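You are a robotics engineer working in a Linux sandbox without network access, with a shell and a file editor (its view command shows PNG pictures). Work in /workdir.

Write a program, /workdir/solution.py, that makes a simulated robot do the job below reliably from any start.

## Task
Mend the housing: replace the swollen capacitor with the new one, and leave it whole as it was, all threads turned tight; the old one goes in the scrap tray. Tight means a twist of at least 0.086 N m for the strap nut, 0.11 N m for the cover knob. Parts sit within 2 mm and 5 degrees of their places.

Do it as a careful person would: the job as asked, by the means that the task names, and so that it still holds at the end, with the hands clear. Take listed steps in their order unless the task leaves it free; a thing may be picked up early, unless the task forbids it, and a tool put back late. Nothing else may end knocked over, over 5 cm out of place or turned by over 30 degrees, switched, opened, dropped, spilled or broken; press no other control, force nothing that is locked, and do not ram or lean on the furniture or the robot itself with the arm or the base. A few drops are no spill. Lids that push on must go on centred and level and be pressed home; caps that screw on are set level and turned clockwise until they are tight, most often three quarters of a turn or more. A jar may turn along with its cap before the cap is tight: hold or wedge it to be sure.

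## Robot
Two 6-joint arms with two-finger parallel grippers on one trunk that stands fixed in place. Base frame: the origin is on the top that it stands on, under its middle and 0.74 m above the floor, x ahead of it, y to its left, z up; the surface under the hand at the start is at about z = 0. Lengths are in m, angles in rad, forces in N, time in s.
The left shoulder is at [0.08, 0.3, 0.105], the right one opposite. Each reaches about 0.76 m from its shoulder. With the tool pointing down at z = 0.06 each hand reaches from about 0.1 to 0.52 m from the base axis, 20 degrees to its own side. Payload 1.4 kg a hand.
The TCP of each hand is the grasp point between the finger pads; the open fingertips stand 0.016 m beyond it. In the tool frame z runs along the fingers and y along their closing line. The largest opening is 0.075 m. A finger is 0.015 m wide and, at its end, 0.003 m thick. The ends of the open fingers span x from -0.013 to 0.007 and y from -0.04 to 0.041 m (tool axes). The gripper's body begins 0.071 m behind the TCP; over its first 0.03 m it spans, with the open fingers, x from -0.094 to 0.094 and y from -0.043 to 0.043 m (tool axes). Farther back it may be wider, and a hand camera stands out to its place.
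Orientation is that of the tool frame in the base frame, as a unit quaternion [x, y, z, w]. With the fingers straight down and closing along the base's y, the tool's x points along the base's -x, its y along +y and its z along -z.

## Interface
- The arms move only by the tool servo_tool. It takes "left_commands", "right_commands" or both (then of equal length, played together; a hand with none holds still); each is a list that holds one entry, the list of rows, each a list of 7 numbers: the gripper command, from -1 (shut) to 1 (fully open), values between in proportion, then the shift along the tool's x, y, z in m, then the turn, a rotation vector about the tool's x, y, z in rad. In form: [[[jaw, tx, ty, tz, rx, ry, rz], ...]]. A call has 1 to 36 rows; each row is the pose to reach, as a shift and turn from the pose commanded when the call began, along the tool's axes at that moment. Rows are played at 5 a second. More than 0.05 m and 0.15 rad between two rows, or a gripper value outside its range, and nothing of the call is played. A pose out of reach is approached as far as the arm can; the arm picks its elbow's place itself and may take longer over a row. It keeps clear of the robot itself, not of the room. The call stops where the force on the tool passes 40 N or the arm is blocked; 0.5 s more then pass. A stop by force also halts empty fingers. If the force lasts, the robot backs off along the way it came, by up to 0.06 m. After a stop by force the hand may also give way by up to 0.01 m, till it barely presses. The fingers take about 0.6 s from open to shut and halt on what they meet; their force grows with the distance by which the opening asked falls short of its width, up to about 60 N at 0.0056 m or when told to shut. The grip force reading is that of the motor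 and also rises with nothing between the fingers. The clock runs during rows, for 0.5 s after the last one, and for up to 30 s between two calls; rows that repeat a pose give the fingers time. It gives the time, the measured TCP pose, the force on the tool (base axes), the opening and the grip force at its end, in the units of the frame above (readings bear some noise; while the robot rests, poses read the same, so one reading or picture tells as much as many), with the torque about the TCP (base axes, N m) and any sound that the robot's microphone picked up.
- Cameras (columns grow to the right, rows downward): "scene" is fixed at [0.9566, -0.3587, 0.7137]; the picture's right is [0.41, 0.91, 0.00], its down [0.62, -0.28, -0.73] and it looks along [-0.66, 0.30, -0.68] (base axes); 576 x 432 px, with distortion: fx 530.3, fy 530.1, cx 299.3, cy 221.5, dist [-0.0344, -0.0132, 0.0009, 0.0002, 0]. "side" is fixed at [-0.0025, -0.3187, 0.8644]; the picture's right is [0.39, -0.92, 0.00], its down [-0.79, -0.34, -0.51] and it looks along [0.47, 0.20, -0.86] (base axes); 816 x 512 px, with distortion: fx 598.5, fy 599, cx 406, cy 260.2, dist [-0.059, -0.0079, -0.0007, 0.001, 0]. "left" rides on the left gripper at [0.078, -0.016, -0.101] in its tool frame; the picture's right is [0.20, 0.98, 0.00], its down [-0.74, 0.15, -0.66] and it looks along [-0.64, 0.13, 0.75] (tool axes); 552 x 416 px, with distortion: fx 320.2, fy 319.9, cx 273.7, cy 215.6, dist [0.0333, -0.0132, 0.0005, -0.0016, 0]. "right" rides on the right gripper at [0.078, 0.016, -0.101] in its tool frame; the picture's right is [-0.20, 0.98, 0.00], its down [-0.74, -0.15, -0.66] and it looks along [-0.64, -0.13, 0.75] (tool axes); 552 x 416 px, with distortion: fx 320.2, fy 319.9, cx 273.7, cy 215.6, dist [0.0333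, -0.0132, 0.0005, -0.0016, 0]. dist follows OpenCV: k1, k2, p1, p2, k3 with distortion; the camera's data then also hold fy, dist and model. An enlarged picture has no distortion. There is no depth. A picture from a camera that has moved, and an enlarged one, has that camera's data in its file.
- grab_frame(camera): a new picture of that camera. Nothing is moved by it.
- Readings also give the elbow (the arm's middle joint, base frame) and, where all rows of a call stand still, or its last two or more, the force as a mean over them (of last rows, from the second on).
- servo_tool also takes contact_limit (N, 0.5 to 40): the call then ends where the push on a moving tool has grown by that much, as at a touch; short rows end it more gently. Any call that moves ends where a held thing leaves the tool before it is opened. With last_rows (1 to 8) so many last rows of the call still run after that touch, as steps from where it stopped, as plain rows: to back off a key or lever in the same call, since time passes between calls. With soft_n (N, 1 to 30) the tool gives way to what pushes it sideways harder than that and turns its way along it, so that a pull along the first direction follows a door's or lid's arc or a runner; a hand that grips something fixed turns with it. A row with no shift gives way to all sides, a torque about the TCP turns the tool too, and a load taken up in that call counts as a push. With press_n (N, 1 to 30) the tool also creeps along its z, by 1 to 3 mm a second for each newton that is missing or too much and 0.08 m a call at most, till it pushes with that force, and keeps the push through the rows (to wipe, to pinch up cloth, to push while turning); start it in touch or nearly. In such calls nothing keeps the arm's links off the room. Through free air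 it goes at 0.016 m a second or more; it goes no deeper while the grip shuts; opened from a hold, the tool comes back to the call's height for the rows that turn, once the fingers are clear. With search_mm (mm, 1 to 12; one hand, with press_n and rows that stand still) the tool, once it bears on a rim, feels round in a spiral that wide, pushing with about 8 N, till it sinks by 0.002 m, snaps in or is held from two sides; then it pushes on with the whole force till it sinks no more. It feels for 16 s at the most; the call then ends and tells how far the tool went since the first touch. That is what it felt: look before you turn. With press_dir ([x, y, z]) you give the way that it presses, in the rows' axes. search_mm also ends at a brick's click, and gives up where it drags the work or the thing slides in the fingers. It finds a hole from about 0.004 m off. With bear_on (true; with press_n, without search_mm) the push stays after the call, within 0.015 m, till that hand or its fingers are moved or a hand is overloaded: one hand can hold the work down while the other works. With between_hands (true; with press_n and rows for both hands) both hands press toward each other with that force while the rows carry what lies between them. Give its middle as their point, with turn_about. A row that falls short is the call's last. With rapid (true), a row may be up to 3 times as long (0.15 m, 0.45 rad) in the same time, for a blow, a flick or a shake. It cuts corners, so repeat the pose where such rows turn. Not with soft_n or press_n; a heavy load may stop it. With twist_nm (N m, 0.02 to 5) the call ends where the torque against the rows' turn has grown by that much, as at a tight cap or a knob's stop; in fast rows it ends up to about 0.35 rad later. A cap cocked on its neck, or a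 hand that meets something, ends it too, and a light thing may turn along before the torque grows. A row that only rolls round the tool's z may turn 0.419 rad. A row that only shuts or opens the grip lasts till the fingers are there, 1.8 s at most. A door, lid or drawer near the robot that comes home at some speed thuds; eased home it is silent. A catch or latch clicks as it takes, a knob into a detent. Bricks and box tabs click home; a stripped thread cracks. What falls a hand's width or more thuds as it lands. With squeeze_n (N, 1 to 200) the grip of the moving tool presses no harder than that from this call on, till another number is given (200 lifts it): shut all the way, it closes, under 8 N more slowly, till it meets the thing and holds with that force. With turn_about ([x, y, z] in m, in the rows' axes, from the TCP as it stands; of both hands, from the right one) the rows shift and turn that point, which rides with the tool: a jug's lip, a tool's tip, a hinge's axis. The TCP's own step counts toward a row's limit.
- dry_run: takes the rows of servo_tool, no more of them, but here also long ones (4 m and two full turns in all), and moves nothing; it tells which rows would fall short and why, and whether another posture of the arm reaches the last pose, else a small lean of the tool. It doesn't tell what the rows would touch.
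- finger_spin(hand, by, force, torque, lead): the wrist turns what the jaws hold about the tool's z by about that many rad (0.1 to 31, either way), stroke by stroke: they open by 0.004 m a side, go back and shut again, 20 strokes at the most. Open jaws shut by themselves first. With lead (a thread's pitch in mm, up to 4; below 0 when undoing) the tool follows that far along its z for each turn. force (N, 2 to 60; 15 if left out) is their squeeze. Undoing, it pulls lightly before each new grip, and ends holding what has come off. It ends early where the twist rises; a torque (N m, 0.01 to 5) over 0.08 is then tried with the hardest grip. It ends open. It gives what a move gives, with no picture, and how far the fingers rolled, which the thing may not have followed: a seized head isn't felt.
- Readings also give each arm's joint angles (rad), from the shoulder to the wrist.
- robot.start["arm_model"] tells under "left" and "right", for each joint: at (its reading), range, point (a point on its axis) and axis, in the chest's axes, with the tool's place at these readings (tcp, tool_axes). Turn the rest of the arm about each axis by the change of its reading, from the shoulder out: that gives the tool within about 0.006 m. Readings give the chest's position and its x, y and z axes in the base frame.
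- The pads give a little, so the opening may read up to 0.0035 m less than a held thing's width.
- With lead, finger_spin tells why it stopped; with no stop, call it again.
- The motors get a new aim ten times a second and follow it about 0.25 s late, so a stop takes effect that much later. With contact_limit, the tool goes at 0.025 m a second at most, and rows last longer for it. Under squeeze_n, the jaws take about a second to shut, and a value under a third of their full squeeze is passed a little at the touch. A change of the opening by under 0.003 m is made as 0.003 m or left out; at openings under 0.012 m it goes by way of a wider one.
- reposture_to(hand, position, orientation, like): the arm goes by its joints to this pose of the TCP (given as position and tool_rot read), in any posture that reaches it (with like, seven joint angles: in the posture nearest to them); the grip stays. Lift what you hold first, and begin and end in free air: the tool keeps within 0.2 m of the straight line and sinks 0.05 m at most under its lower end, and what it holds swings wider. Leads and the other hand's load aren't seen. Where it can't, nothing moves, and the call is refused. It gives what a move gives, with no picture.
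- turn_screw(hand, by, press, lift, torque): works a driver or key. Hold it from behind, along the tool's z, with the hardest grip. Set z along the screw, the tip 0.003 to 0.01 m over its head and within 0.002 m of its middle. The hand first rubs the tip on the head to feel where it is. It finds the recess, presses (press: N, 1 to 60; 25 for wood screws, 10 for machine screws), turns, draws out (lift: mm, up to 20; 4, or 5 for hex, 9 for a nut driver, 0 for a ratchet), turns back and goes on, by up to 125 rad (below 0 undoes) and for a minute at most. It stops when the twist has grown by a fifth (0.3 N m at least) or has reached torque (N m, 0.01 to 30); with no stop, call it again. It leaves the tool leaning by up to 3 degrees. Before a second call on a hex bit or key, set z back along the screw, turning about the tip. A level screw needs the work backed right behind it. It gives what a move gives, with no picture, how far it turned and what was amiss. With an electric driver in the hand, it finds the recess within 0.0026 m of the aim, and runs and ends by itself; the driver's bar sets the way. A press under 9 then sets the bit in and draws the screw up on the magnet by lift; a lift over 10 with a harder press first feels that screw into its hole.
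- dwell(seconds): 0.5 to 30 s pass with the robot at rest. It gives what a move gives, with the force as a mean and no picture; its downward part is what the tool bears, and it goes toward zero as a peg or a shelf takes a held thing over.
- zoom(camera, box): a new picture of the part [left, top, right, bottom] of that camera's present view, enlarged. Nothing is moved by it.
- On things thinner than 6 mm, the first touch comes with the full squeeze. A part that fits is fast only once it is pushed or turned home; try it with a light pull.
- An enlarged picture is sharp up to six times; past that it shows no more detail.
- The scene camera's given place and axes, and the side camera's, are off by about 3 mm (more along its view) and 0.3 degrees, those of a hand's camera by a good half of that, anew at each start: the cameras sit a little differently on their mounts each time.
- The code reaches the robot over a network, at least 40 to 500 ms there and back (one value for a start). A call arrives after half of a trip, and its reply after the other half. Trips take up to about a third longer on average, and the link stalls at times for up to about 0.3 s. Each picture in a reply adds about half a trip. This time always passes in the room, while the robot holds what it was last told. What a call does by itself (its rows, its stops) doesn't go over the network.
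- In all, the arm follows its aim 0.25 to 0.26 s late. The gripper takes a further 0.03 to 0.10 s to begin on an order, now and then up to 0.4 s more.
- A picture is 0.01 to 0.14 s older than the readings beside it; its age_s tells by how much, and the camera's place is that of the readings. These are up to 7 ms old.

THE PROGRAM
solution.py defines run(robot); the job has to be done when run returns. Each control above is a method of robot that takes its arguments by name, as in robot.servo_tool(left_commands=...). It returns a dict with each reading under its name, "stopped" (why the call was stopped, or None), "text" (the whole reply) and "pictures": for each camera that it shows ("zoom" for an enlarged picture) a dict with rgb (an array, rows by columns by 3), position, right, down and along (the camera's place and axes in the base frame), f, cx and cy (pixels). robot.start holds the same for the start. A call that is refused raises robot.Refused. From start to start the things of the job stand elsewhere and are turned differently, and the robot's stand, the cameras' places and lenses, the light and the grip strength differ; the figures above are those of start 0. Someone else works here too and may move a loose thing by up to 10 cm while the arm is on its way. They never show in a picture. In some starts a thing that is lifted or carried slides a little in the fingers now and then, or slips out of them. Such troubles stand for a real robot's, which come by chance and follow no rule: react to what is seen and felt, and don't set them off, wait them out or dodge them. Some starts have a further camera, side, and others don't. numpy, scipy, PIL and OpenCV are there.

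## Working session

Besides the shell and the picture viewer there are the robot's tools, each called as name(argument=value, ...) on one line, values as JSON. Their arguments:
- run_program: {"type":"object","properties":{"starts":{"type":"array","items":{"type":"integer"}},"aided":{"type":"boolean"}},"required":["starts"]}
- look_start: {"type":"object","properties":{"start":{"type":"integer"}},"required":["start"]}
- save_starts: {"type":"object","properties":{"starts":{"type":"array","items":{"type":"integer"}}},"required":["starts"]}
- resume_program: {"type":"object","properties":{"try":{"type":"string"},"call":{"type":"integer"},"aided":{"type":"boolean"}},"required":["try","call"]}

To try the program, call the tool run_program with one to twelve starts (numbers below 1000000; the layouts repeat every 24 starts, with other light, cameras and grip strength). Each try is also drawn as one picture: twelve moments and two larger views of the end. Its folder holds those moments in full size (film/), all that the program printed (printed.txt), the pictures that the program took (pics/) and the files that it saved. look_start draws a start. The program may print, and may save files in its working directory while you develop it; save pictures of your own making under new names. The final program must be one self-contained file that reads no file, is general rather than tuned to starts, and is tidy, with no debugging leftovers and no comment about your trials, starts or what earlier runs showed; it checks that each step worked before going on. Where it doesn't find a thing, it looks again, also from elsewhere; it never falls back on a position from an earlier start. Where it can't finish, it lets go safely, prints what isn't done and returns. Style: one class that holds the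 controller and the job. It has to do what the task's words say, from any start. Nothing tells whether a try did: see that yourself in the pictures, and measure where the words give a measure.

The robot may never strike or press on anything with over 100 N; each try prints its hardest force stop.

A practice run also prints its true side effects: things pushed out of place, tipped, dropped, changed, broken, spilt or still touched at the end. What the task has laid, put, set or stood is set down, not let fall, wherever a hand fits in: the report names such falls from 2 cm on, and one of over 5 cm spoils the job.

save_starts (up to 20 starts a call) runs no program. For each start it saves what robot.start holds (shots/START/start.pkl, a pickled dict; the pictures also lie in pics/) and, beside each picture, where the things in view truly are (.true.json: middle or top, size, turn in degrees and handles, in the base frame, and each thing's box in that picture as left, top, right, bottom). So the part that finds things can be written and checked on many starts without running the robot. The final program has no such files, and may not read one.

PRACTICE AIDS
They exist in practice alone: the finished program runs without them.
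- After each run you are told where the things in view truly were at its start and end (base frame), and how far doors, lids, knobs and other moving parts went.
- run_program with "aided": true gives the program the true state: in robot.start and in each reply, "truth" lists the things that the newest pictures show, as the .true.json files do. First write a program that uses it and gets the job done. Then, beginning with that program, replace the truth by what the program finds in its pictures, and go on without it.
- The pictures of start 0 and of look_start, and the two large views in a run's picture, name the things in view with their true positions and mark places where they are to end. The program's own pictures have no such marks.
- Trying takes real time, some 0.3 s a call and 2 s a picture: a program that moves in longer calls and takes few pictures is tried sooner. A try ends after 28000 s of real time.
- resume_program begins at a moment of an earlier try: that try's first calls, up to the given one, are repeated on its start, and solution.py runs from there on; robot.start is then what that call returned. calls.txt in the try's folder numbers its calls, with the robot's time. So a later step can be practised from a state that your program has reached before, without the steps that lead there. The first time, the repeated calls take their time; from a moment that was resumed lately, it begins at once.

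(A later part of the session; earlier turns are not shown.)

```bash
cd /workdir; cat src/h_skills.py
```

```text
    # -------------------------------------------------------------- taking and leaving things

    def grasp(self, thing, width):
        """Shut the fingers on a thing and check that it is there; a thing that lies tumbled may be caught askew."""
        place, size = self.place(thing), thing.kind.size
        self.set_jaw(squeeze_n=thing.kind.squeeze)
        thing.square = abs(self.gap() - width) < 0.002 + 0.04 * width
        if not (thing.square or not self.standing(thing) and min(0.8 * size.min(), 0.7 * width) < self.gap() < np.linalg.norm(size)):
            self.missed(thing, width)
        local = inverse(self.tool()) @ place
        thing.width, thing.local = self.gap(), squared(thing.kind, local) if thing.square else local
        thing.holder, self.held = "hand", thing

    def missed(self, thing, width):
        """Draw back from a thing that the fingers did not get hold of."""
        self.set_jaw(min(WIDE, max(self.gap(), width) + 0.007))
        if thing.holder == "housing":
            self.rise(HOVER)
            self.sight_seated(thing)
        else:
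            thing.sure = False
            self.draw_back(self.backing(self.tool()))
        raise Mishap(f"the fingers missed the {thing.name}")

    def release(self, holder, place, opening):
        self.slide(self.tool())
        self.held.holder, self.held.local, self.held, self.barred = holder, place, None, []
        self.set_jaw(opening)

    def lose(self, thing):
        """Note that a thing has fallen from where it was."""
        thing.local, thing.holder, thing.sure, thing.fallen = flattened(self.place(thing)), "table", False, True
        self.held = None

    def pick(self, thing, goal, width, opening):
        """Pick a thing up from the table, following it with the camera on the way down."""
        self.set_jaw(opening)
        self.travel(shifted(goal, self.backing(goal)))
        for share, reach in ((0.45, 0.014), (0.0, 0.006)):
            before = self.place(thing)
            if not self.sight(thing, reach) and thing.doubts < 2:
                thing.sure, thing.doubts = False, thing.doubts + 1
                raise Mishap(f"the {thing.name} is not where it was")
            middle, turn = carry(before, thing.kind.middle), difference(self.place(thing), before)[3:]
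            if np.linalg.norm(turn * (1, 1, 0.6)) > 0.25:
                raise Mishap(f"the {thing.name} lies otherwise than it seemed")
            goal = shifted(about(middle, turn[2]) @ goal, self.middle(thing) - middle)
            aim = self.within_reach(goal)
            self.slide(shifted(aim, share * self.backing(aim)), 0.008)
        self.settle(aim, 0.7 * MM)
        thing.doubts = 0
        if self.off(aim) > 0.006 or not self.standing(thing):
            self.barred.append(self.joints())
        if self.off(aim) > 0.006:
            self.missed(thing, width)
        self.grasp(thing, width)
        self.barred = []
        self.draw_back(self.within_reach(shifted(self.tool(), self.backing(aim)))[:3, 3] - self.tool()[:3, 3])

    def set_down(self, plan, floor=0.0):
        """Lower the held thing until it bears on the floor, in the first pose that the plan gives for its grip, and let go."""
        thing = self.held
        opening = max(thing.width + 0.012, thing.kind.opening)
        goal = self.approach(plan(inverse(thing.local), opening), self.backing)
        if goal is None:
            raise Mishap(f"there is no place to leave the {thing.name}")
        before = thing.local
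        seen = self.sight_held()
        if np.linalg.norm(difference(thing.local, before)[3:]) > 2 * DEG and (goal @ before)[2, 2] > 0.99:
            goal = self.approach([*islice(plan(inverse(thing.local), opening), 1), goal], self.backing)
        goal = shifted(goal, (floor - carry(goal @ thing.local, thing.kind.skin)[:, 2].min()) * EZ)
        self.slide(shifted(goal, 0.012 * EZ), 0.015)
        heights = (self.press(goal, depth, 0.004) + depth for depth in (0.004, 0.009, 0.014))
        bears = any(height > 0.0025 for height in heights)
        if not bears or self.tool()[2, 3] > goal[2, 3] + 0.01:
            self.bare &= np.linalg.norm((self.cells - goal[:3, 3])[:, :2], axis=1) > (0.05 if bears else 0.09)
            self.barred.append(self.joints())
            self.draw_back(self.backing(goal))
            raise Mishap(f"the {thing.name} did not come to rest on the table")
        place = self.place(thing)
        if seen and place[2, 2] > np.cos(thing.kind.tilts[-1] + 0.14):
            place = shifted(flattened(place), carry(place, thing.kind.skin)[:, 2].min() * EZ)
        self.release("table", place, opening)
        thing.sure = seen
        self.draw_back(self.backing(goal))

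    def park(self):
        """Leave the held thing upright on the table, if possible where the camera will see it as the hand comes back."""
        thing = self.held
        spots, solids = self.spots(thing, self.middle(thing)), self.obstacles(thing)

        def plan(grip, opening):
            for goal in self.landings(thing, grip, EZ, spots[:20], opening):
                if self.unscreened(goal, carry(goal @ inverse(grip), thing.kind.middle), solids):
                    yield goal
            yield from self.standings(thing, grip, spots, opening)
            yield from self.landings(thing, grip, -grip[:3, 2], spots, opening)

        self.set_down(plan)

    def standing(self, thing):
        return thing.local[2, 2] > 0.9999

    def first_grip(self, thing):
        """The best way to pick up a thing as it lies, with nothing else between the fingers; in a tight place they may brush its neighbours."""
        others, grips = self.obstacles(thing), self.rough_grips(thing)
        hollow = thing.kind is COVER and thing.local[2, 2] < -0.8
        solids = others + ([(thing.local @ place, size) for place, size in CUP] if hollow else self.solids(thing))
        uprights = [(place, size) for place, size in others if place[2, 3] > 0.02]
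        floor = min(0.0, carry(self.place(thing), thing.kind.skin)[:, 2].min()) + 2.5 * MM
        for margin, elbow, share in ((2 * MM, 0.4, 1), (MM, 0.0, 1), (0.5 * MM, 0.0, 0.55), (-1.5 * MM, 0.0, 0.45), (-3 * MM, 0.0, 0.45)):
            for goal, width, opening in grips:
                opening = width + share * (opening - width)
                if (self.access(goal, self.backing(goal), opening, solids, margin, floor, elbow)
                        and clearance(carry(goal, self.hand_points(width)), others) > min(margin, -MM)
                        and all(clearance(carry(goal, self.hand_points(part * width)), uprights) > min(margin, 0) for part in (0, 0.5))):
                    return goal, width, opening
        if self.barred:
            self.barred = []
            return self.first_grip(thing)
        thing.sure = False
        raise Mishap(f"the {thing.name} lies where the hand cannot take it")

    def fitting_grip(self, thing):
        """A pose in which the hand can take a standing part so as to fit it, and the turn that it will have on its seat; or None."""
        place, kind, solids = self.place(thing), thing.kind, self.obstacles(thing)
        leans = self.turning_range(thing)[:1] if kind.pitch else None
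        goals = [goal for goal in self.holds(thing, place, leans)
                 if self.access(goal, self.backing(goal), kind.opening, solids, 2 * MM, place[2, 3] + 2 * MM, 0.4)]
        goals.sort(key=lambda goal: not self.unscreened(goal, self.middle(thing), solids))
        return next(((goal, turn) for turn, goal in product((0, np.pi) if kind.period else ROLLS, goals) if kind.pitch
                     or self.fits_seat(thing, self.home(thing) @ upright(CENTRE, turn) @ inverse(place) @ goal)), None)

    def righting(self, thing):
        """A plan for leaving a thing upright where the hand can take it again, or else lying so that it can be stood up."""
        spots, solids, kind = self.spots(thing, self.housing()[:3, 3]), self.obstacles(thing), thing.kind
        up = self.place(thing)[2, :3]
        back = (up if abs(up[2]) < 0.7 else -thing.local[2, :3]) * (1, 1, 0)
        sides = sorted((EX, -EX, EY, -EY), key=lambda axis: -axis @ back)[:2] if kind.period else [unit(back)]

        def plan(grip, opening):
            for goal in self.standings(thing, grip, spots, opening, 0.006) if thing.square or len(kind.tilts) > 1 else ():
                holds = self.holds(thing, flattened(goal @ inverse(grip)), (0.2,))
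                if any(abs(wrap(facing(hold) - self.outward(hold[:3, 3]))) < 1.75
                       and self.access(hold, self.backing(hold), kind.opening, solids, 0.008) for hold in holds):
                    yield goal
            for side in sides:
                awkward, toward = [], unit(np.cross(side, np.cross(side, grip[:3, 2])))
                for tilt in (0, -0.2) if kind is COVER else (0, 0.2, 0.42):
                    for goal in self.landings(thing, grip, unit(side + np.tan(tilt) * toward), spots, opening):
                        place = goal @ inverse(grip)
                        steep = tip_at(carry(place, kind.waist) + 0.008 * EZ, heading(-place[:3, 2]), 51 * DEG)
                        turn = max(1.1, abs(wrap(facing(steep) - self.outward(steep[:3, 3]))))
                        room = next((room for room in (0.02, 0.008) if self.access(steep, self.backing(steep), opening, solids, room)), 0)
                        if turn == 1.1 and room == 0.02:
                            yield goal
                        else:
                            awkward.append((turn + tilt - 20 * room + 0.4 * (room == 0), goal))
                yield from (goal for _, goal in sorted(awkward, key=lambda option: option[0]))
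            yield from self.landings(thing, grip, -grip[:3, 2], spots, opening)
        return plan

    def stand_up(self, thing, handy):
        """See to it that a thing stands upright where handy finds a use for it, and give what that finds."""
        for _ in range(8):
            if not self.held:
                if not thing.sure:
                    self.locate(thing)
                if thing.kind is NUT and thing.fallen and self.standing(thing):
                    self.check_face(thing)
                if self.standing(thing) and (found := handy(thing)):
                    return found
                self.pick(thing, *self.first_grip(thing))
                self.sight_held()
            self.set_down(self.righting(thing))
            thing.sure = thing.sure and self.sight(thing)
        raise Mishap(f"the {thing.name} does not stay upright")

    def fetch(self, thing):
        """Pick a part up from the table in a grip with which it can be fitted."""
        goal, thing.turn = self.stand_up(thing, self.fitting_grip)
        self.pick(thing, goal, thing.kind.width, thing.kind.opening + 0.004)

    # -------------------------------------------------------------- working in the housing

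    def reach_into(self, thing, aim):
        """Bring the open fingers round a part of the housing, never pushing on where they land on something; aim gives their pose."""
        self.set_jaw(thing.kind.opening)
        self.travel(shifted(aim(), HOVER * EZ))
        for _ in range(4):
            self.check_housing()
            self.slide(shifted(aim(), 0.014 * EZ), 0.01)
            self.settle(shifted(aim(), 0.014 * EZ), 0.7 * MM, 2)
            if self.press(aim(), 0, 0.005) < 0.003:
                return self.settle(aim(), tries=2)
            self.rise(HOVER - 0.005)
        raise Mishap(f"the fingers do not get round the {thing.name}")

    def draw_out(self, thing):
        """Lift the held part straight off its seat, pulling harder step by step if it sticks."""
        start = self.tool()
        clear = self.home(thing)[2, 3] + thing.kind.entry + 0.008 - self.place(thing)[2, 3]
        for pull, pace in ((0.012, 0.003), (0.017, 0.05), (0.022, 0.05), (0.027, 0.05)):
            self.slide(self.within_reach(shifted(start, pull * EZ)), pace, bound=True)
            if self.tool()[2, 3] > start[2, 3] + 0.007:
                return self.rise(max(start[2, 3] + clear - self.tool()[2, 3], 0.003))
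        self.slide(start, bound=True)
        self.release("housing", thing.seat, thing.kind.opening)
        raise Mishap(f"the {thing.name} does not come off")

    def lift_off(self, thing):
        goal = next((goal for goal in self.holds(thing, self.home(thing)) if self.fits_seat(thing, goal)), None)
        if goal is None:
            raise Unfinished(f"the hand cannot get at the {thing.name}")
        grip = inverse(self.housing()) @ goal
        self.reach_into(thing, lambda: self.housing() @ grip)
        self.grasp(thing, thing.kind.width)
        self.draw_out(thing)

    def stroke(self, thing, grip, start, end, rise, pull=0.0, arch=0.0, step=0.27, **options):
        """Turn the hand round a thread from one yaw to another, holding its part at grip and following its rise."""
        axis, count = self.place_on_thread(thing), int(abs(end - start) / step) + 1
        steps = [(share, arch * min(1, 4 * share, 4 - 4 * share)) for share in np.linspace(0, 1, count + 1)[1:]]
        steps += [(1, pull / 2), (1, pull)] if pull else []
        poses = [upright(axis + (share * rise + extra) * EZ, start + share * (end - start)) @ grip for share, extra in steps]
        return self.follow(poses, **({"rapid": True} if step > 0.14 else {}), **options)

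    def regrip(self, thing, grip, yaw, look):
        """Bring the open fingers round a nut or the knob at this yaw, for the next stroke."""
        def aim():
            return upright(self.place_on_thread(thing), yaw) @ grip

        if self.off(upright(self.place_on_thread(thing), self.hand_yaw()) @ grip) < 0.008:
            self.stroke(thing, grip, self.hand_yaw(), yaw, 0, arch=0.004, jaw=jaw_for(thing.kind.opening))
            if self.off(aim()) < 0.004:
                if look:
                    self.check_housing()
                self.settle(aim(), MM, 1)
                if self.off(aim()) < 0.003:
                    return
            self.rise(HOVER)
        self.reach_into(thing, aim)

    def place_on_thread(self, thing):
        return self.home(thing)[:3, 3] + thing.raised * EZ

    def unscrew(self, thing):
        """Turn a nut or the knob until it comes off in the fingers."""
        kind = thing.kind
        lean, first, last = self.turning_range(thing)
        grip, rise = tip_at(kind.hold * EZ, 0, lean), kind.pitch * (last - first) / (2 * np.pi)
        for count in range(int(3 * kind.rest / rise)):
            self.regrip(thing, grip, first, count % 4 == 1)
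            pull = 0.006 * (thing.raised + rise > 0.55 * kind.rest)
            self.stroke(thing, grip, first, last, rise, pull, jaw=-1.0, bound=True, squeeze_n=kind.squeeze)
            if self.gap() < 0.7 * kind.width:
                self.missed(thing, kind.width)
            thing.raised = min(thing.raised + rise, kind.rest)
            if pull and self.tool()[2, 3] > self.place_on_thread(thing)[2] + grip[2, 3] + 0.6 * pull:
< truncated lines 261-314 >
...not self.sight_housing(view=view):
                    self.check_housing()
            goal = aim() @ inverse(thing.local)
            if count:
                thing.misses += 1
                goal = shifted(goal, PROBES[thing.misses % len(PROBES)] * (1.1 * MM if kind is CAPACITOR else 1.5 * MM))
            if self.straight(goal) is None:
                break
            self.slide(shifted(goal, over - 0.003 * EZ), 0.005)
            self.settle(shifted(goal, over - 0.003 * EZ), 0.35 * MM)
            if rests(goal):
                return
            self.slide(shifted(self.tool(), (goal[2, 3] - self.tool()[2, 3]) * EZ + over), 0.008, bound=True)
        self.park()
        if kind is NUT and thing.fallen and self.standing(thing):
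            thing.local = overturned(NUT, thing.local)
        raise Mishap(f"the {thing.name} does not go onto its seat")

    def press(self, goal, depth, pace=0.003):
        """Push down to this depth under goal, and give the height over goal at which the hand comes to rest."""
        self.slide(shifted(goal, -depth * EZ), pace, bound=True)
        return self.tool()[2, 3] - goal[2, 3]

    def plug_in(self, goal):
        """Press the capacitor into its socket; tells whether it has snapped in or holds against a light pull."""
        self.sounds = ""
        height = self.press(goal, 0.007)
        if height > CAPACITOR.entry + 0.4 * MM or height > CAPACITOR.entry - MM and self.press(goal, 0.013) > height - MM:
            return False
        if self.press(goal, 0.022) < 2.5 * MM and "snap" in self.sounds:
            return True
        return self.press(goal, 0.03) < 2.5 * MM and ("snap" in self.sounds or self.press(goal, -0.007) < 0.003)

    def hang_on(self, goal):
        """Lower the strap over its studs; tells whether it lies on the pillars."""
        return self.press(goal, -0.007) < STRAP.entry - 2.2 * MM and self.press(goal, 0.003) < 1.8 * MM

    def close(self, goal):
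        """Lower the cover over the post, and rock it about the post in a spiral until its skirt finds the rim; tells whether it did."""
        if self.press(goal, -0.03, 0.01) > 0.034 or self.press(goal, -0.014, 0.005) > 0.018:
            return False
        boss, light = carry(self.home(self.held), COVER.hold * EZ), shifted(goal, MM * EZ)
        self.press(light, 0)
        for turns in np.split(np.sqrt(np.arange(1, 85) * 7.0), 6):
            if self.tool()[2, 3] < goal[2, 3] + 3.2 * MM:
                break
            self.follow([pose(boss, rot(0.13 * DEG * turn * level(turn))) @ pose(-boss) @ light for turn in turns], bound=True)
        return self.press(goal, 0.003) < 2.8 * MM

    def fit(self, thing):
        """Put the held capacitor, strap or cover in its place."""
        rests = self.plug_in if thing.kind is CAPACITOR else self.hang_on if thing.kind is STRAP else self.close
        self.seat(thing, lambda: self.home(thing) @ upright(CENTRE, thing.turn), rests)
        self.release("housing", thing.seat, thing.kind.opening)

    def start_thread(self, thing):
        """Set the held nut or knob on its thread and turn it until the thread holds it."""
        kind = thing.kind
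        _, first, last = self.turning_range(thing)

        def aim():
            return upright(self.home(thing)[:3, 3], last - facing(inverse(thing.local)))

        def rests(goal):
            height = self.press(shifted(goal, kind.rest * EZ), 0.003)
            if height > 0.003:
                return False
            thing.raised = kind.rest + height
            start = self.hand_yaw()
            grip = inverse(upright(self.place_on_thread(thing), start)) @ self.tool()
            thing.holder, thing.local, held, self.held = "housing", thing.seat, thing.local, None
            self.stroke(thing, shifted(grip, -0.002 * EZ), start, first, 0, 0.009, bound=True)
            thing.holder, thing.local, self.held = "hand", held, thing
            if self.tool()[2, 3] < (self.place_on_thread(thing) + grip[:3, 3])[2] + 0.0035:
                return True
            self.slide(shifted(self.tool(), 0.005 * EZ))
            self.stroke(thing, shifted(grip, 0.012 * EZ), first, last, 0)
            return False

        self.seat(thing, aim, rests)
        thing.raised = kind.rest - kind.pitch * (last - first) / (2 * np.pi)
        self.release("housing", thing.seat, kind.opening)

    def resists(self, thing, grip, yaw, squeeze):
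        """Turn a thread on from this yaw in short steps until it bears its full twist; tells whether it does."""
        self.set_jaw(squeeze_n=squeeze)
        if self.gap() < 0.7 * thing.kind.width:
            self.missed(thing, thing.kind.width)
        for start in yaw - 0.12 * np.arange(9):
            self.stroke(thing, grip, start, start - 0.12, 0, step=0.1, bound=True)
            if -self.value("wrist_torque") @ self.tool()[:3, 2] > thing.kind.twist:
                return True
        return False

    def tighten(self, thing):
        """Turn a nut or the knob down until a twist stops the hand, and then on until it is felt to be tight."""
        kind = thing.kind
        lean, first, last = self.turning_range(thing)
        grip, hard, stopped = tip_at(kind.hold * EZ, 0, lean), 0, None
        for count in range(int(3 * kind.rest / kind.pitch * 2 * np.pi / (last - first))):
            self.regrip(thing, grip, last, count % 4 == 1)
            squeeze = 40 if hard < 5 else 60
            if stopped:
                if self.resists(thing, grip, last, squeeze):
                    return self.set_jaw(kind.opening)
                stopped = None
            else:
                drop = min(thing.raised, kind.pitch * (last - first) / (2 * np.pi))
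                loose = thing.raised - drop > 0.8 * kind.pitch
                options = dict(squeeze_n=kind.squeeze) if loose else dict(squeeze_n=squeeze, step=0.135, twist_nm=0.7 * kind.twist)
                stopped = self.stroke(thing, grip, last, first, -drop, jaw=-1.0, bound=True, **options) or hard > 6
                if self.gap() < 0.7 * kind.width:
                    self.missed(thing, kind.width)
            thing.raised = max(0.0, thing.raised - kind.pitch * (last - self.hand_yaw()) / (2 * np.pi))
            hard += not thing.raised
        raise Unfinished(f"the {thing.name} does not get tight")

    def put_on(self, thing):
        """Fit a part, and take it off again for another try if it is seen not to sit right."""
        if thing.holder != "housing":
            self.fetch(thing)
            (self.start_thread if thing.kind.pitch else self.fit)(thing)
        if thing.kind.pitch:
            self.tighten(thing)
        self.rise(HOVER)
        height, tilt = self.sight_seated(thing)
        if height > 2.5 * MM or tilt > 5 * DEG:
            thing.raised = min(max(height, 0.0), thing.kind.rest)
            self.take_off(thing)
            raise Mishap(f"the {thing.name} did not sit right")
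        self.reserved.pop(thing.name, None)

    # -------------------------------------------------------------- the whole job

    def lookouts(self):
        """High poses of the hand from which its camera overlooks the table."""
        base = self.arm.points[0] * (1, 1, 0)
        inward = -np.sign(base[1])
        goals = (self.steepest(base + 0.28 * level(inward * turn) + 0.4 * EZ, roll) for turn in (0.0, 0.9, -0.9, 1.7) for roll in (1.8, -1.8))
        return (goal for goal in goals if goal is not None)

    def take_stock(self):
        """Find the things, moving the arms out of the way and looking from the hands where some are hidden."""
        views = self.room_views()
        missing = self.survey(views)
        near = self.middle(self.things["housing"]) if "housing" in self.things else CENTRE
        for self.arm in sorted(self.arms.values(), key=lambda arm: self.reach(near, arm)):
            for goal in self.lookouts() if missing else ():
                self.travel(goal)
                missing = self.survey(self.room_views()) and self.survey([self.look()])
                if not missing:
                    break
        if set(missing) - {"leaflet"}:
            raise Unfinished(f"not found: {', '.join(missing)}")
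        self.map_table(views)

    def choose_arm(self):
        """Take the arm that reaches everything best, and put the other out of its way."""
        points = np.array([self.middle(self.things[name]) for name in ("housing", "tray", "new capacitor")])
        arm, idle = sorted(self.arms.values(), key=lambda arm: (self.reach(points, arm) * (1.55, 1.03, 1)).max())
        hand = self.read_pose(idle)[:3, 3]
        if np.linalg.norm((points - hand)[:, :2], axis=1).min() < 0.27 and self.reach(points, idle).min() < 0.33:
            self.arm = idle
            turn = max(np.linspace(-1.6, 1.6, 9), key=lambda turn: np.linalg.norm(points - idle.points[0] - 0.25 * level(turn), axis=1).min())
            self.travel(self.steepest(idle.points[0] * (1, 1, 0) + 0.25 * level(turn) + 0.32 * EZ))
        self.arm = arm
        housing = self.things["housing"]
        arm.guess[SITE] = arm.fix[SITE] = (*housing.local[:2, 3], 0)
        housing.holder, housing.local = "housing", np.eye(4)
        for name, (kind, seat) in PARTS.items():
            self.things.setdefault(name, new_thing(name, kind, "housing", pose(seat))).seat = pose(seat)

    def study_housing(self):
        """Look at the housing from several sides, which shows how the arm's readings err."""
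        found, camera_known = 0, self.arm.lens_shift.any()
        self.set_jaw(WIDE)
        for rolls in ((0, 0.4, -0.4), (1.2, 0.8, 0.4), (-1.2, -0.8, -0.4), (0, 0.4, -0.4)):
            point = self.housing()[:3, 3] + (0.06 if found < 3 else 0.045) * EZ
            goal = next((goal for roll in rolls for goal in self.vantages(point, 0.1, [roll])), None)
            if goal is not None:
                self.travel(goal)
                camera_known = camera_known or self.find_camera()
                found += self.sight_housing(0.03 if found < 2 else 0.01)
        if found < 2:
            self.things["housing"].sure = False
            raise Mishap("the housing is not where it was")

    def find_housing(self):
        """Find the housing again after it has been moved."""
        self.withdraw()
        self.scan_housing(self.room_views())
        if self.held:
            self.park()
        self.set_jaw(WIDE)
        self.approach(self.vantages(self.housing()[:3, 3] + 0.06 * EZ, 0.15))
        self.scan_housing([self.look()])
        self.things["housing"].sure = True
        self.study_housing()

    def recoil(self):
        """Let go of what is fixed, and lift the hand clear of where it was at work."""
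        if not self.held and self.arm.jaw < 0 and self.gap() > (self.arm.jaw + 1) * WIDE / 2 + 0.003:
            self.set_jaw(self.gap() + 0.007)
        if self.tool()[2, 3] < 0.125:
            self.rise(HOVER)

    def attempt(self, step, *arguments):
        """Do a step, and do it again after a mishap."""
        for count in range(12):
            try:
                if count:
                    self.recoil()
                if "housing" in self.things and not self.things["housing"].sure:
                    self.find_housing()
                return step(*arguments)
            except Mishap as mishap:
                print(f"Trying again: {mishap}.")
                reason = mishap
        raise Unfinished(reason)

    def reserve(self):
        """Keep room for the hand at the tray and for the cover on the table."""
        old, cover = self.things["old capacitor"], self.things["cover"]
        goal = next(self.binning(old)(tip_at(CAPACITOR.hold * EZ, np.pi / 2, 0.1), 0.05), None)
        if goal is not None:
            self.reserved[old.name] = carry(goal, self.hand_points(0.05)), []
        for spot in self.spots(cover, self.housing()[:3, 3])[:1]:
            self.reserved[cover.name] = np.zeros((0, 3)), self.solids(cover, pose(spot))

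    def withdraw(self):
        """Take the hand up and away from everything."""
        base = self.arm.points[0] * (1, 1, 0)
        self.travel(self.steepest(base + 0.25 * level(self.outward(self.tool()[:3, 3])) + 0.22 * EZ))

    def find_spare(self, thing):
        """Find the new capacitor, and make sure of the board on or beside which it lies."""
        self.locate(thing)
        board = self.things.get("board") or new_thing("board", BOARD, sure=False)
        for count in range(2):
            if board.sure or count and self.approach(self.vantages(self.middle(board), 0.15)) is None:
                break
            view = self.look()
            feet = self.patches(board, view, self.middle(thing), 0.13)[:2]
            if not any(self.sight_flat(board, view, 0.04, foot) for foot in feet) and feet:
                if board.local is None or np.linalg.norm(self.middle(board) - feet[0]) > 0.05:
                    board.local = upright(feet[0])
            if board.local is None:
                break
            self.things["board"] = board

    def prepare(self):
        """Share out the room on the table, and stand the new capacitor ready."""
        new = self.things["new capacitor"]
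        self.map_table(self.room_views())
        self.reserve()
        self.stand_up(new, lambda thing: self.reach(self.middle(thing)) < 0.45)
        holds = self.holds(new, self.place(new), (0.1,))
        self.reserved[new.name] = np.vstack([carry(hold, self.hand_points(0.05)) for hold in holds]), []

    def steps(self):
        names = list(PARTS)[:5]
        return ([("find the things", self.take_stock), ("choose an arm", self.choose_arm), ("measure the housing", self.study_housing),
                 ("find the new capacitor", self.find_spare, "new capacitor"), ("stand the new capacitor ready", self.prepare)]
                + [(f"take the {name} off", self.take_off, name) for name in names]
                + [("put the old capacitor in the tray", self.scrap, "old capacitor")]
                + [(f"fit the {name}", self.put_on, name) for name in ["new capacitor"] + names[::-1]] + [("clear the hands", self.withdraw)])

    def give_up(self):
        """Leave what is held, and take the hand away."""
        for step in [self.recoil, self.park] * 3 + [self.withdraw]:
            with suppress(Unfinished, Mishap, self.robot.Refused):
                if self.held or step != self.park:
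                    step()

    def mend(self):
        steps = self.steps()
        for index, (_, step, *names) in enumerate(steps):
            try:
                self.attempt(step, *(self.things[name] for name in names))
            except (Unfinished, self.robot.Refused) as reason:
                self.give_up()
                print(f"Stopped: {reason}. Not done: {'; '.join(words for words, *_ in steps[index:])}.")
                return
        print("The capacitor is replaced and the housing is closed and tight.")


def run(robot):
    Job(robot).mend()
```

```bash
cd /workdir; sed -n 255,320p src/h_skills.py
```

```text
            pull = 0.006 * (thing.raised + rise > 0.55 * kind.rest)
            self.stroke(thing, grip, first, last, rise, pull, jaw=-1.0, bound=True, squeeze_n=kind.squeeze)
            if self.gap() < 0.7 * kind.width:
                self.missed(thing, kind.width)
            thing.raised = min(thing.raised + rise, kind.rest)
            if pull and self.tool()[2, 3] > self.place_on_thread(thing)[2] + grip[2, 3] + 0.6 * pull:
                thing.holder, thing.local, thing.width, thing.square, self.held = "hand", inverse(grip), self.gap(), True, thing
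                return self.draw_out(thing)
        raise Unfinished(f"the {thing.name} does not come loose")

    def take_off(self, thing):
        if thing.holder == "housing":
            (self.unscrew if thing.kind.pitch else self.lift_off)(thing)
        if thing.holder == "hand":
            self.park()
        if not (self.closed() or self.yaw_known):
            self.study_housing()

    def scrap(self, thing):
        """Pull the old capacitor and set it down in the tray."""
        tray = self.things["tray"]
        if thing.holder == "housing":
            self.lift_off(thing)
        elif thing.holder == "table":
            self.locate(thing)
            if self.in_tray(thing):
                return
            self.pick(thing, *self.first_grip(thing))
        self.locate(tray)
        self.set_down(self.binning(thing), 0.004)
        self.reserved.pop(thing.name, None)

    def in_tray(self, thing):
        return (np.abs(carry(inverse(self.place(self.things["tray"])), self.middle(thing))[:2]) < (0.06, 0.05)).all()

    def binning(self, thing):
        """A plan for leaving a capacitor in the tray, as upright and as near its middle as the arm can."""
        tray = self.things["tray"]
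        offsets = sorted(([x, y, 0.004] for x in np.linspace(-0.032, 0.032, 5) for y in np.linspace(-0.022, 0.022, 3)), key=np.linalg.norm)
        walls = self.solids(tray)[1:]

        def plan(grip, opening):
            for tilt in np.arange(0, 1.3, 0.15):
                up = np.cos(tilt) * EZ + np.sin(tilt) * unit(-grip[:3, 0] * (1, 1, 0))
                for goal in self.landings(thing, grip, up, carry(self.place(tray), offsets), opening, 0.006):
                    if clearance(carry(goal @ inverse(grip), thing.kind.skin), walls) > 0.008:
                        yield goal
        return plan

    def seat(self, thing, aim, rests):
        """Lower the held part onto its seat, feeling round for it; aim gives the part's place, rests whether it has got there."""
        kind = thing.kind
        over = (kind.entry + 0.006) * EZ
        self.travel(shifted(aim() @ inverse(thing.local), over + 0.002 * EZ))
        for count in range(3 if kind is COVER else 7):
            if count % 2 == 0:
                view = self.look(self.place(thing)[:3, 3] * (1, 1, 0) + 0.05 * EZ, 0.075) if kind is not COVER else None
                if not self.sight_held():
                    break
                if view and not self.sight_housing(view=view):
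                    self.check_housing()
            goal = aim() @ inverse(thing.local)
            if count:
                thing.misses += 1
                goal = shifted(goal, PROBES[thing.misses % len(PROBES)] * (1.1 * MM if kind is CAPACITOR else 1.5 * MM))
            if self.straight(goal) is None:
```

```bash
cd /workdir; cat src/g_find.py
```

```text
    # -------------------------------------------------------------- looking

    def look(self, point=None, radius=None):
        """A view from the hand, enlarged to this radius round a point if one is given, with the fingers masked."""
        side, lens = self.arm.side, self.arm.lens
        if point is None:
            picture = self.robot.grab_frame(camera=side)["pictures"][side]
        else:
            lens.pose = self.tool() @ self.camera_mount()
            half = max(radius * lens.focal[0] / np.linalg.norm(point - lens.pose[:3, 3]), lens.size[1] / 12)
            half = np.minimum(half * lens.size / lens.size[1], lens.size / 2)
            middle = np.clip(project(lens, point), half, lens.size - half)
            picture = self.robot.zoom(camera=side, box=[int(round(value)) for value in np.r_[middle - half, middle + half]])["pictures"]["zoom"]
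        view = make_view(picture)
        view.q, view.sense, view.gap = self.joints(), self.arm.sense, self.gap()
        view.read = view.pose @ inverse(self.arm.mount)
        self.place_view(view)
        for solid in finger_solids(view.gap):
            paint(view, view.blind, carry(view.tool, solid), 0.011 * view.focal[0])
        return view

    def place_view(self, view):
        view.tool = self.true_pose(view.q, view.read, view.sense)
        view.pose = view.tool @ self.camera_mount()

    def room_views(self):
        """A new view from each fixed camera, with the robot and the leaflet masked."""
        robot = MAST + [(place, 0.7 * size) for arm in self.arms.values() for place, size in self.links(arm)]
        cameras = [camera for camera in ("scene", "side") if camera in self.robot.start["pictures"]]
        return [masked(make_view(self.robot.grab_frame(camera=camera)["pictures"][camera]), robot) for camera in cameras]

    def without_decoys(self, view, thing):
        """The view with the leaflet and the other things of this one's colour masked."""
        others = [other for other in self.things.values() if other is not thing and other.sure and other.holder != "hand"
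                  and other.kind.colour in (None, thing.kind.colour) and not (other.holder == "housing" and self.closed() and other.name != "knob")]
        return masked(view, [(place, size + 0.004) for other in others for place, size in self.solids(other)[:1 if other.kind is LEAFLET else None]])

    def closed(self):
        return "cover" not in self.things or self.things["cover"].holder == "housing"

    def find_camera(self):
        """Find from the outline of the open fingers where the camera sits on the hand."""
        view = self.look(self.tool()[:3, 3], 0.045)
        view.pose, view.blind = self.arm.mount, np.zeros_like(view.blind)
        shape = finger_outline(view.gap)
        place, _ = slide_shape(view, shape, np.eye(4), 5 * MM)
        fit = fit_shape([view], shape, place, np.r_[[3 * MM] * 3, [1e-5] * 3], np.array([2, 1, 0.6, 0.5]) * MM, np.eye(4))
        if fit.support > 0.7:
            self.arm.lens_shift = -fit.place[:3, 3]
        return fit.support > 0.7

    def map_table(self, views):
        """Map the table's top: the convex outline, up to its edges, of the even wood that these views show joined to the things on it."""
        side = int(len(self.cells) ** 0.5)
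        marks = np.array([self.middle(thing) * (1, 1, 0) for thing in self.things.values()] + [CENTRE])
        nearest = np.linalg.norm(self.cells[:, None] - marks, axis=2).min(1)
        top = self.bare | (nearest < 0.04)
        for view in views:
            grey = cv2.GaussianBlur(view.image.mean(-1), (0, 0), 1)
            even = np.hypot(*np.gradient(grey)) < 0.028
            wood = spot_values(view, cv2.medianBlur(tint(view, "wood"), 5) * even, self.cells, np.zeros((1, 2))) > 0.7
            wood = cv2.morphologyEx(wood.reshape(side, side).astype(np.uint8), cv2.MORPH_OPEN, np.ones((7, 7), np.uint8))
            regions = cv2.connectedComponents(wood, connectivity=4)[1].ravel()
            top |= np.isin(regions, regions[(nearest < 0.1) & (regions > 0)])
        self.beyond |= ~within_edges(views, self.cells, marks)
        hull = cv2.convexHull(cv2.findNonZero((top & ~self.beyond).reshape(side, side).astype(np.uint8)))
        self.bare = cv2.fillConvexPoly(np.zeros((side, side), np.uint8), hull, 1).ravel() > 0

    def survey(self, views):
        """Look in these views for the things that have not been found yet; gives the names of those still missing."""
        things = self.things
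        for name, kind in (("housing", HOUSING), ("leaflet", LEAFLET), ("tray", TRAY), ("new capacitor", CAPACITOR), ("board", BOARD)):
            if name in things:
                continue
            thing = new_thing(name, kind, sure=kind not in (CAPACITOR, BOARD))
            seen = [self.without_decoys(view, thing) for view in views]
            if kind is LEAFLET and "housing" in things:
                thing.local = find_leaflet(views, self.middle(things["housing"]))
            elif kind is CAPACITOR:
                thing.local = next((pose(point) for point, score in find_patches(seen, kind) if score > 0.4), None)
            elif kind is BOARD and "new capacitor" in things:
                thing.local = find_flat(seen, kind, self.middle(things["new capacitor"]), 0.16)
            elif kind in (HOUSING, TRAY):
                thing.local = find_flat(seen, kind)
            if thing.local is not None:
                things[name] = thing
        return [name for name in ("housing", "leaflet", "tray", "new capacitor") if name not in things]

    def sight_housing(self, reach=4 * MM, view=None):
        """Look at the housing and correct the arm by it; tells whether it is within reach of where it should be."""
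        place, closed = self.housing(), self.closed()
        view = view or self.look(place[:3, 3] + 0.045 * EZ, 0.08 + reach)
        view = masked(view, [(at, size + 0.002) for at, size in self.solids(self.held)] if self.held else [])
        shape = closed_outline if closed else open_outline([name for name, thing in self.things.items() if thing.holder == "housing"])
        spread, reaches = np.r_[[0.01] * 3, 0.04, 0.04, 0.1], np.array([4 if closed else 3, 2, 1, 0.8]) * MM
        fit = fit_shape([view], shape, slide_shape(view, shape, place, reach)[0], spread, reaches)
        if not closed and (not self.yaw_known or fit.support < 0.7 and reach > 0.02):
            fit = recognise(view, shape, [place @ upright(CENTRE, yaw) for yaw in np.arange(0, 2 * np.pi, 5 * DEG)], reach, spread, reaches)
        if fit.support < (0.55 if closed else 0.7) or fit.count < 60:
            return False
        change = difference(fit.place, place)
        if not (closed or self.yaw_known):
            self.move_housing(upright(place[:3, 3], heading(fit.place[:3, 0])))
            cover = self.things["cover"]
            cover.seat = inverse(self.housing()) @ place @ cover.seat
            self.yaw_known = True
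        elif len(self.sightings) > 4 and (np.linalg.norm(change[:2]) > 5 * MM or abs(change[5]) > 4 * DEG):
            self.move_housing(fit.place)
        self.note(view, fit.place, fit.information)
        return True

    def scan_housing(self, views):
        """Take the housing to stand where its rim shows best in these views."""
        place, shape = self.housing(), closed_outline if self.closed() else rim_outline
        fits = [scan(self.without_decoys(view, self.things["housing"]), shape, place, 0.12) for view in views]
        fit = max(fits, key=lambda entry: entry.support * (entry.count > 60))
        if fit.support > 0.6 and fit.count > 60:
            self.move_housing(upright(fit.place[:3, 3], heading(place[:3, 0])))

    def check_housing(self):
        """Make sure of the housing's place, and find it again if it has been moved."""
        if self.sight_housing() or self.sight_housing(0.025):
            return
        housing = self.things["housing"]
        housing.sure = False
        raise Mishap("the housing is not where it was")

    def sight(self, thing, reach=0.012):
        """Look at a thing on the table and take up its place; tells whether it is still there, or hidden."""
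        place, kind = self.place(thing), thing.kind
        view = self.look(self.middle(thing), kind.size.max() * 0.6 + 0.008 + reach / 2)
        rise = min(0.06 * kind.size.max(), 0.003)
        spread = np.r_[0.008, 0.008, rise, 1e-3, 1e-3, 0.1] if self.standing(thing) else np.r_[0.006, 0.006, 0.004, 0.04, 0.04, 0.06]
        fit = track(view, self.showing(thing), place, reach, spread)
        if fit.count <= 25:
            return True
        if fit.support < (0.7 if kind is COVER else 0.85):
            other = find_posture(view, kind, place)
            fit = other if other.support > fit.support + 0.1 and self.plausible(view, kind, other, 0.6) else fit
        if not self.plausible(view, kind, fit):
            return False
        self.adopt(thing, fit.place)
        return True

    def adopt(self, thing, place):
        """Take it that a thing lies on the table as it was seen."""
        if thing.kind is NUT and thing.sure and place[:3, 2] @ thing.local[:3, 2] < -0.5:
            place = overturned(NUT, place)
        place = aligned(thing.kind, place, thing.local)
        thing.fallen |= place[2, 2] < 0.7
        thing.local = upright(place[:3, 3], heading(place[:3, 0])) if place[2, 2] > (0.997 if thing.kind is COVER else 0.985) else place

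    def check_face(self, nut):
        """Look from above at a nut that has fallen, to see which way up it stands."""
        if self.approach(self.vantages(self.middle(nut), 0.1)) is not None and self.sight(nut) and self.standing(nut):
            if streaks(self.look(self.middle(nut), 0.02), nut.local) > 0.04:
                nut.local = overturned(NUT, nut.local)

    def showing(self, thing):
        """The shape of a thing on the table, less what its neighbours hide."""
        middle, kind = self.middle(thing)[None], thing.kind
        near = [solid for solid in self.obstacles(thing) if kind.size.min() * 0.6 < distances(middle, solid)[0] < 0.1]
        return screened(kind.outline, self.place(thing), near)

    def plausible(self, view, kind, fit, share=0.0):
        """Whether a fit has enough edges, with this share of its outline in view, and the thing's colour within them."""
        place, size = kind.solids[0 if kind is COVER else -1]
        pixels = project(view, carry(fit.place, skin((place, 0.7 * size), size.max() / 4)))
        seen = in_sight(view, pixels)
        whole = len(kind.outline(carry(inverse(fit.place), view.pose[:3, 3])))
        coloured = seen.any() and sample(tint(view, kind.colour), pixels[seen]).mean() > 0.15
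        return fit.support > 0.65 and fit.count > share * whole and coloured

    def sight_held(self):
        """See how the thing lies in the fingers, keeping to how it was taken unless another way fits far better; tells whether that is clear."""
        thing, kind = self.held, self.held.kind
        view = self.look(self.middle(thing), kind.size.max() * 0.6 + 0.012)
        view.pose, pads = self.camera_mount(), np.array([0, 0, 0.01])
        firm = np.r_[2 * MM, 0.6 * MM, MM, 0.002, 0.002 if kind is COVER else 0.03, 0.005]
        loose = np.r_[4 * MM, 1.5 * MM, 4 * MM, 0.08, 0.12, 0.08]
        fit = track(view, kind.outline, thing.local, 0.005, firm if thing.square else loose)
        best, square, least = fit.support, thing.square, 0.5 if kind is COVER else 0.6
        skews = [CENTRE] + [0.25 * sign * axis for axis in (EX, EZ) for sign in (1, -1)]
        for skew, turn in product(skews, (0, 0.15, -0.15, 0.35, -0.35, 0.6, -0.6)) if best < (least + 0.1 if square else 0.85) else ():
            place = pose(pads, rot(EY * turn) @ rot(skew)) @ pose(-pads) @ thing.local
            start = slide_shape(view, kind.outline, place, 0.012)[0]
            other = fit_shape([view], kind.outline, start, loose, np.array([3, 2, 1, 0.6]) * MM, place)
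            change = difference(other.place @ inverse(thing.local) @ pose(pads), pose(pads))
            merit = other.support - 0.1 * thing.square - 0.2 * np.linalg.norm(change[3:]) - 8 * np.linalg.norm(change[:3])
            if merit > best and other.count > 20:
                fit, best, square = other, merit, False
        if fit.support > least:
            thing.local = fit.place
            thing.square = square or np.linalg.norm(difference(squared(kind, fit.place), fit.place)[3:]) < 3 * DEG
        return fit.support > least

    def sight_seated(self, thing):
        """How a part lies over its seat: its height and its tilt. One that is not there is taken to have fallen."""
        self.check_housing()
        kind, place = thing.kind, shifted(self.home(thing), thing.raised * EZ)
        view = self.look(carry(place, kind.middle), kind.size.max() * 0.6 + 0.012)
        fit = track(view, self.showing(thing), place, 0.006, np.r_[0.3 * MM, 0.3 * MM, 4 * MM, 0.02, 0.02, 0.02])
        if fit.count > 25 and not self.plausible(view, kind, fit):
            self.lose(thing)
            raise Mishap(f"the {thing.name} is not in its place")
        return fit.place[2, 3] - self.home(thing)[2, 3], np.arccos(min(fit.place[2, 2], 1))

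    def sight_flat(self, thing, view, reach, point=None):
        """Take up the place of the tray or the board from a view of the hand, and correct the arm by it."""
        place, fits = self.place(thing) if point is None else upright(point), []
        for span in (reach, 0.014):
            turns = [place @ upright(CENTRE, yaw) for yaw in np.arange(0, np.pi, 9 * DEG)]
            fits.append(recognise(view, thing.kind.outline, turns, span, np.r_[0.01, 0.01, 0.005, 0.02, 0.02, 0.1], np.array([6, 4, 2, 1.5]) * MM))
            place = flattened(fits[-1].place)
        fit = max(fits, key=lambda entry: entry.support)
        if fit.support < 0.6 or fit.count < 60:
            return False
        thing.local, thing.sure = flattened(self.note(view, fit.place, fit.information, flat=True)), True
        return True

    def patches(self, thing, view, point, reach):
        """Places near a point at which the view shows the thing's colour."""
        return [foot for foot, _ in find_patches([self.without_decoys(view, thing)], thing.kind, point, reach, self.obstacles(thing))]

    def spot(self, thing, point):
        """Look for a thing, lying in any way, round this point."""
        kind, wide, board = thing.kind, self.look(), self.things.get("board")
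        if board and np.linalg.norm(self.middle(board) - point) < 0.13:
            self.sight_flat(board, wide, 0.025)
        feet = self.patches(thing, wide, point, 0.14)[:3]
        if kind is TRAY:
            return any(self.sight_flat(thing, wide, 0.04, foot) for foot in feet)
        for foot in feet + [point] * (kind is COVER):
            if np.linalg.norm((foot - point)[:2]) > 0.035 and self.look_down(thing, foot):
                point = foot
                foot = next(iter(self.patches(thing, self.look(), foot, 0.025)), foot)
            if self.make_out(thing, pose(foot)):
                return True
        return False

    def make_out(self, thing, place):
        """Look closely at how a part lies about this place; tells whether it is there."""
        kind, fits = thing.kind, []
        while len(fits) < 2 and not (fits and fits[0].support > 0.9):
            view = self.look(carry(place, kind.middle), kind.size.max() * 0.6 + 0.02)
            fit = find_posture(view, kind, place)
            if not self.plausible(view, kind, fit, 0.5 if kind is COVER else 0.6):
                break
            fits.append(fit)
            place = fit.place
        if fits:
            self.adopt(thing, max(fits, key=lambda entry: entry.support).place)
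        return bool(fits)

    def look_down(self, thing, point):
        """Bring the hand's camera over a point of the table, high enough for this thing; tells whether the arm got there."""
        distance = 0.19 if thing.kind is COVER else 0.13 if thing.kind is TRAY else 0.1
        return self.approach(self.vantages(point + 0.01 * EZ, distance)) is not None

    def clues(self, thing):
        """Places at which to look for a thing, the likeliest first."""
        last = self.middle(thing) * (1, 1, 0)
        yield last
        for region in ((last, 0.2), ((0.15, 0), 0.7)):
            views = [self.without_decoys(view, thing) for view in self.room_views()]
            yield from (point * (1, 1, 0) for point, _ in find_patches(views, thing.kind, *region, self.obstacles(thing))[:2])
        yield from (last + 0.1 * level(turn) for turn in np.arange(6) * np.pi / 3)

    def locate(self, thing):
        """Find a thing on the table with the hand's camera, wherever it has got to."""
        if not self.held:
            self.set_jaw(WIDE)
        for point in self.clues(thing):
            if self.look_down(thing, point) and self.spot(thing, point):
                thing.sure = True
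                return
        raise Unfinished(f"the {thing.name} cannot be found")
```

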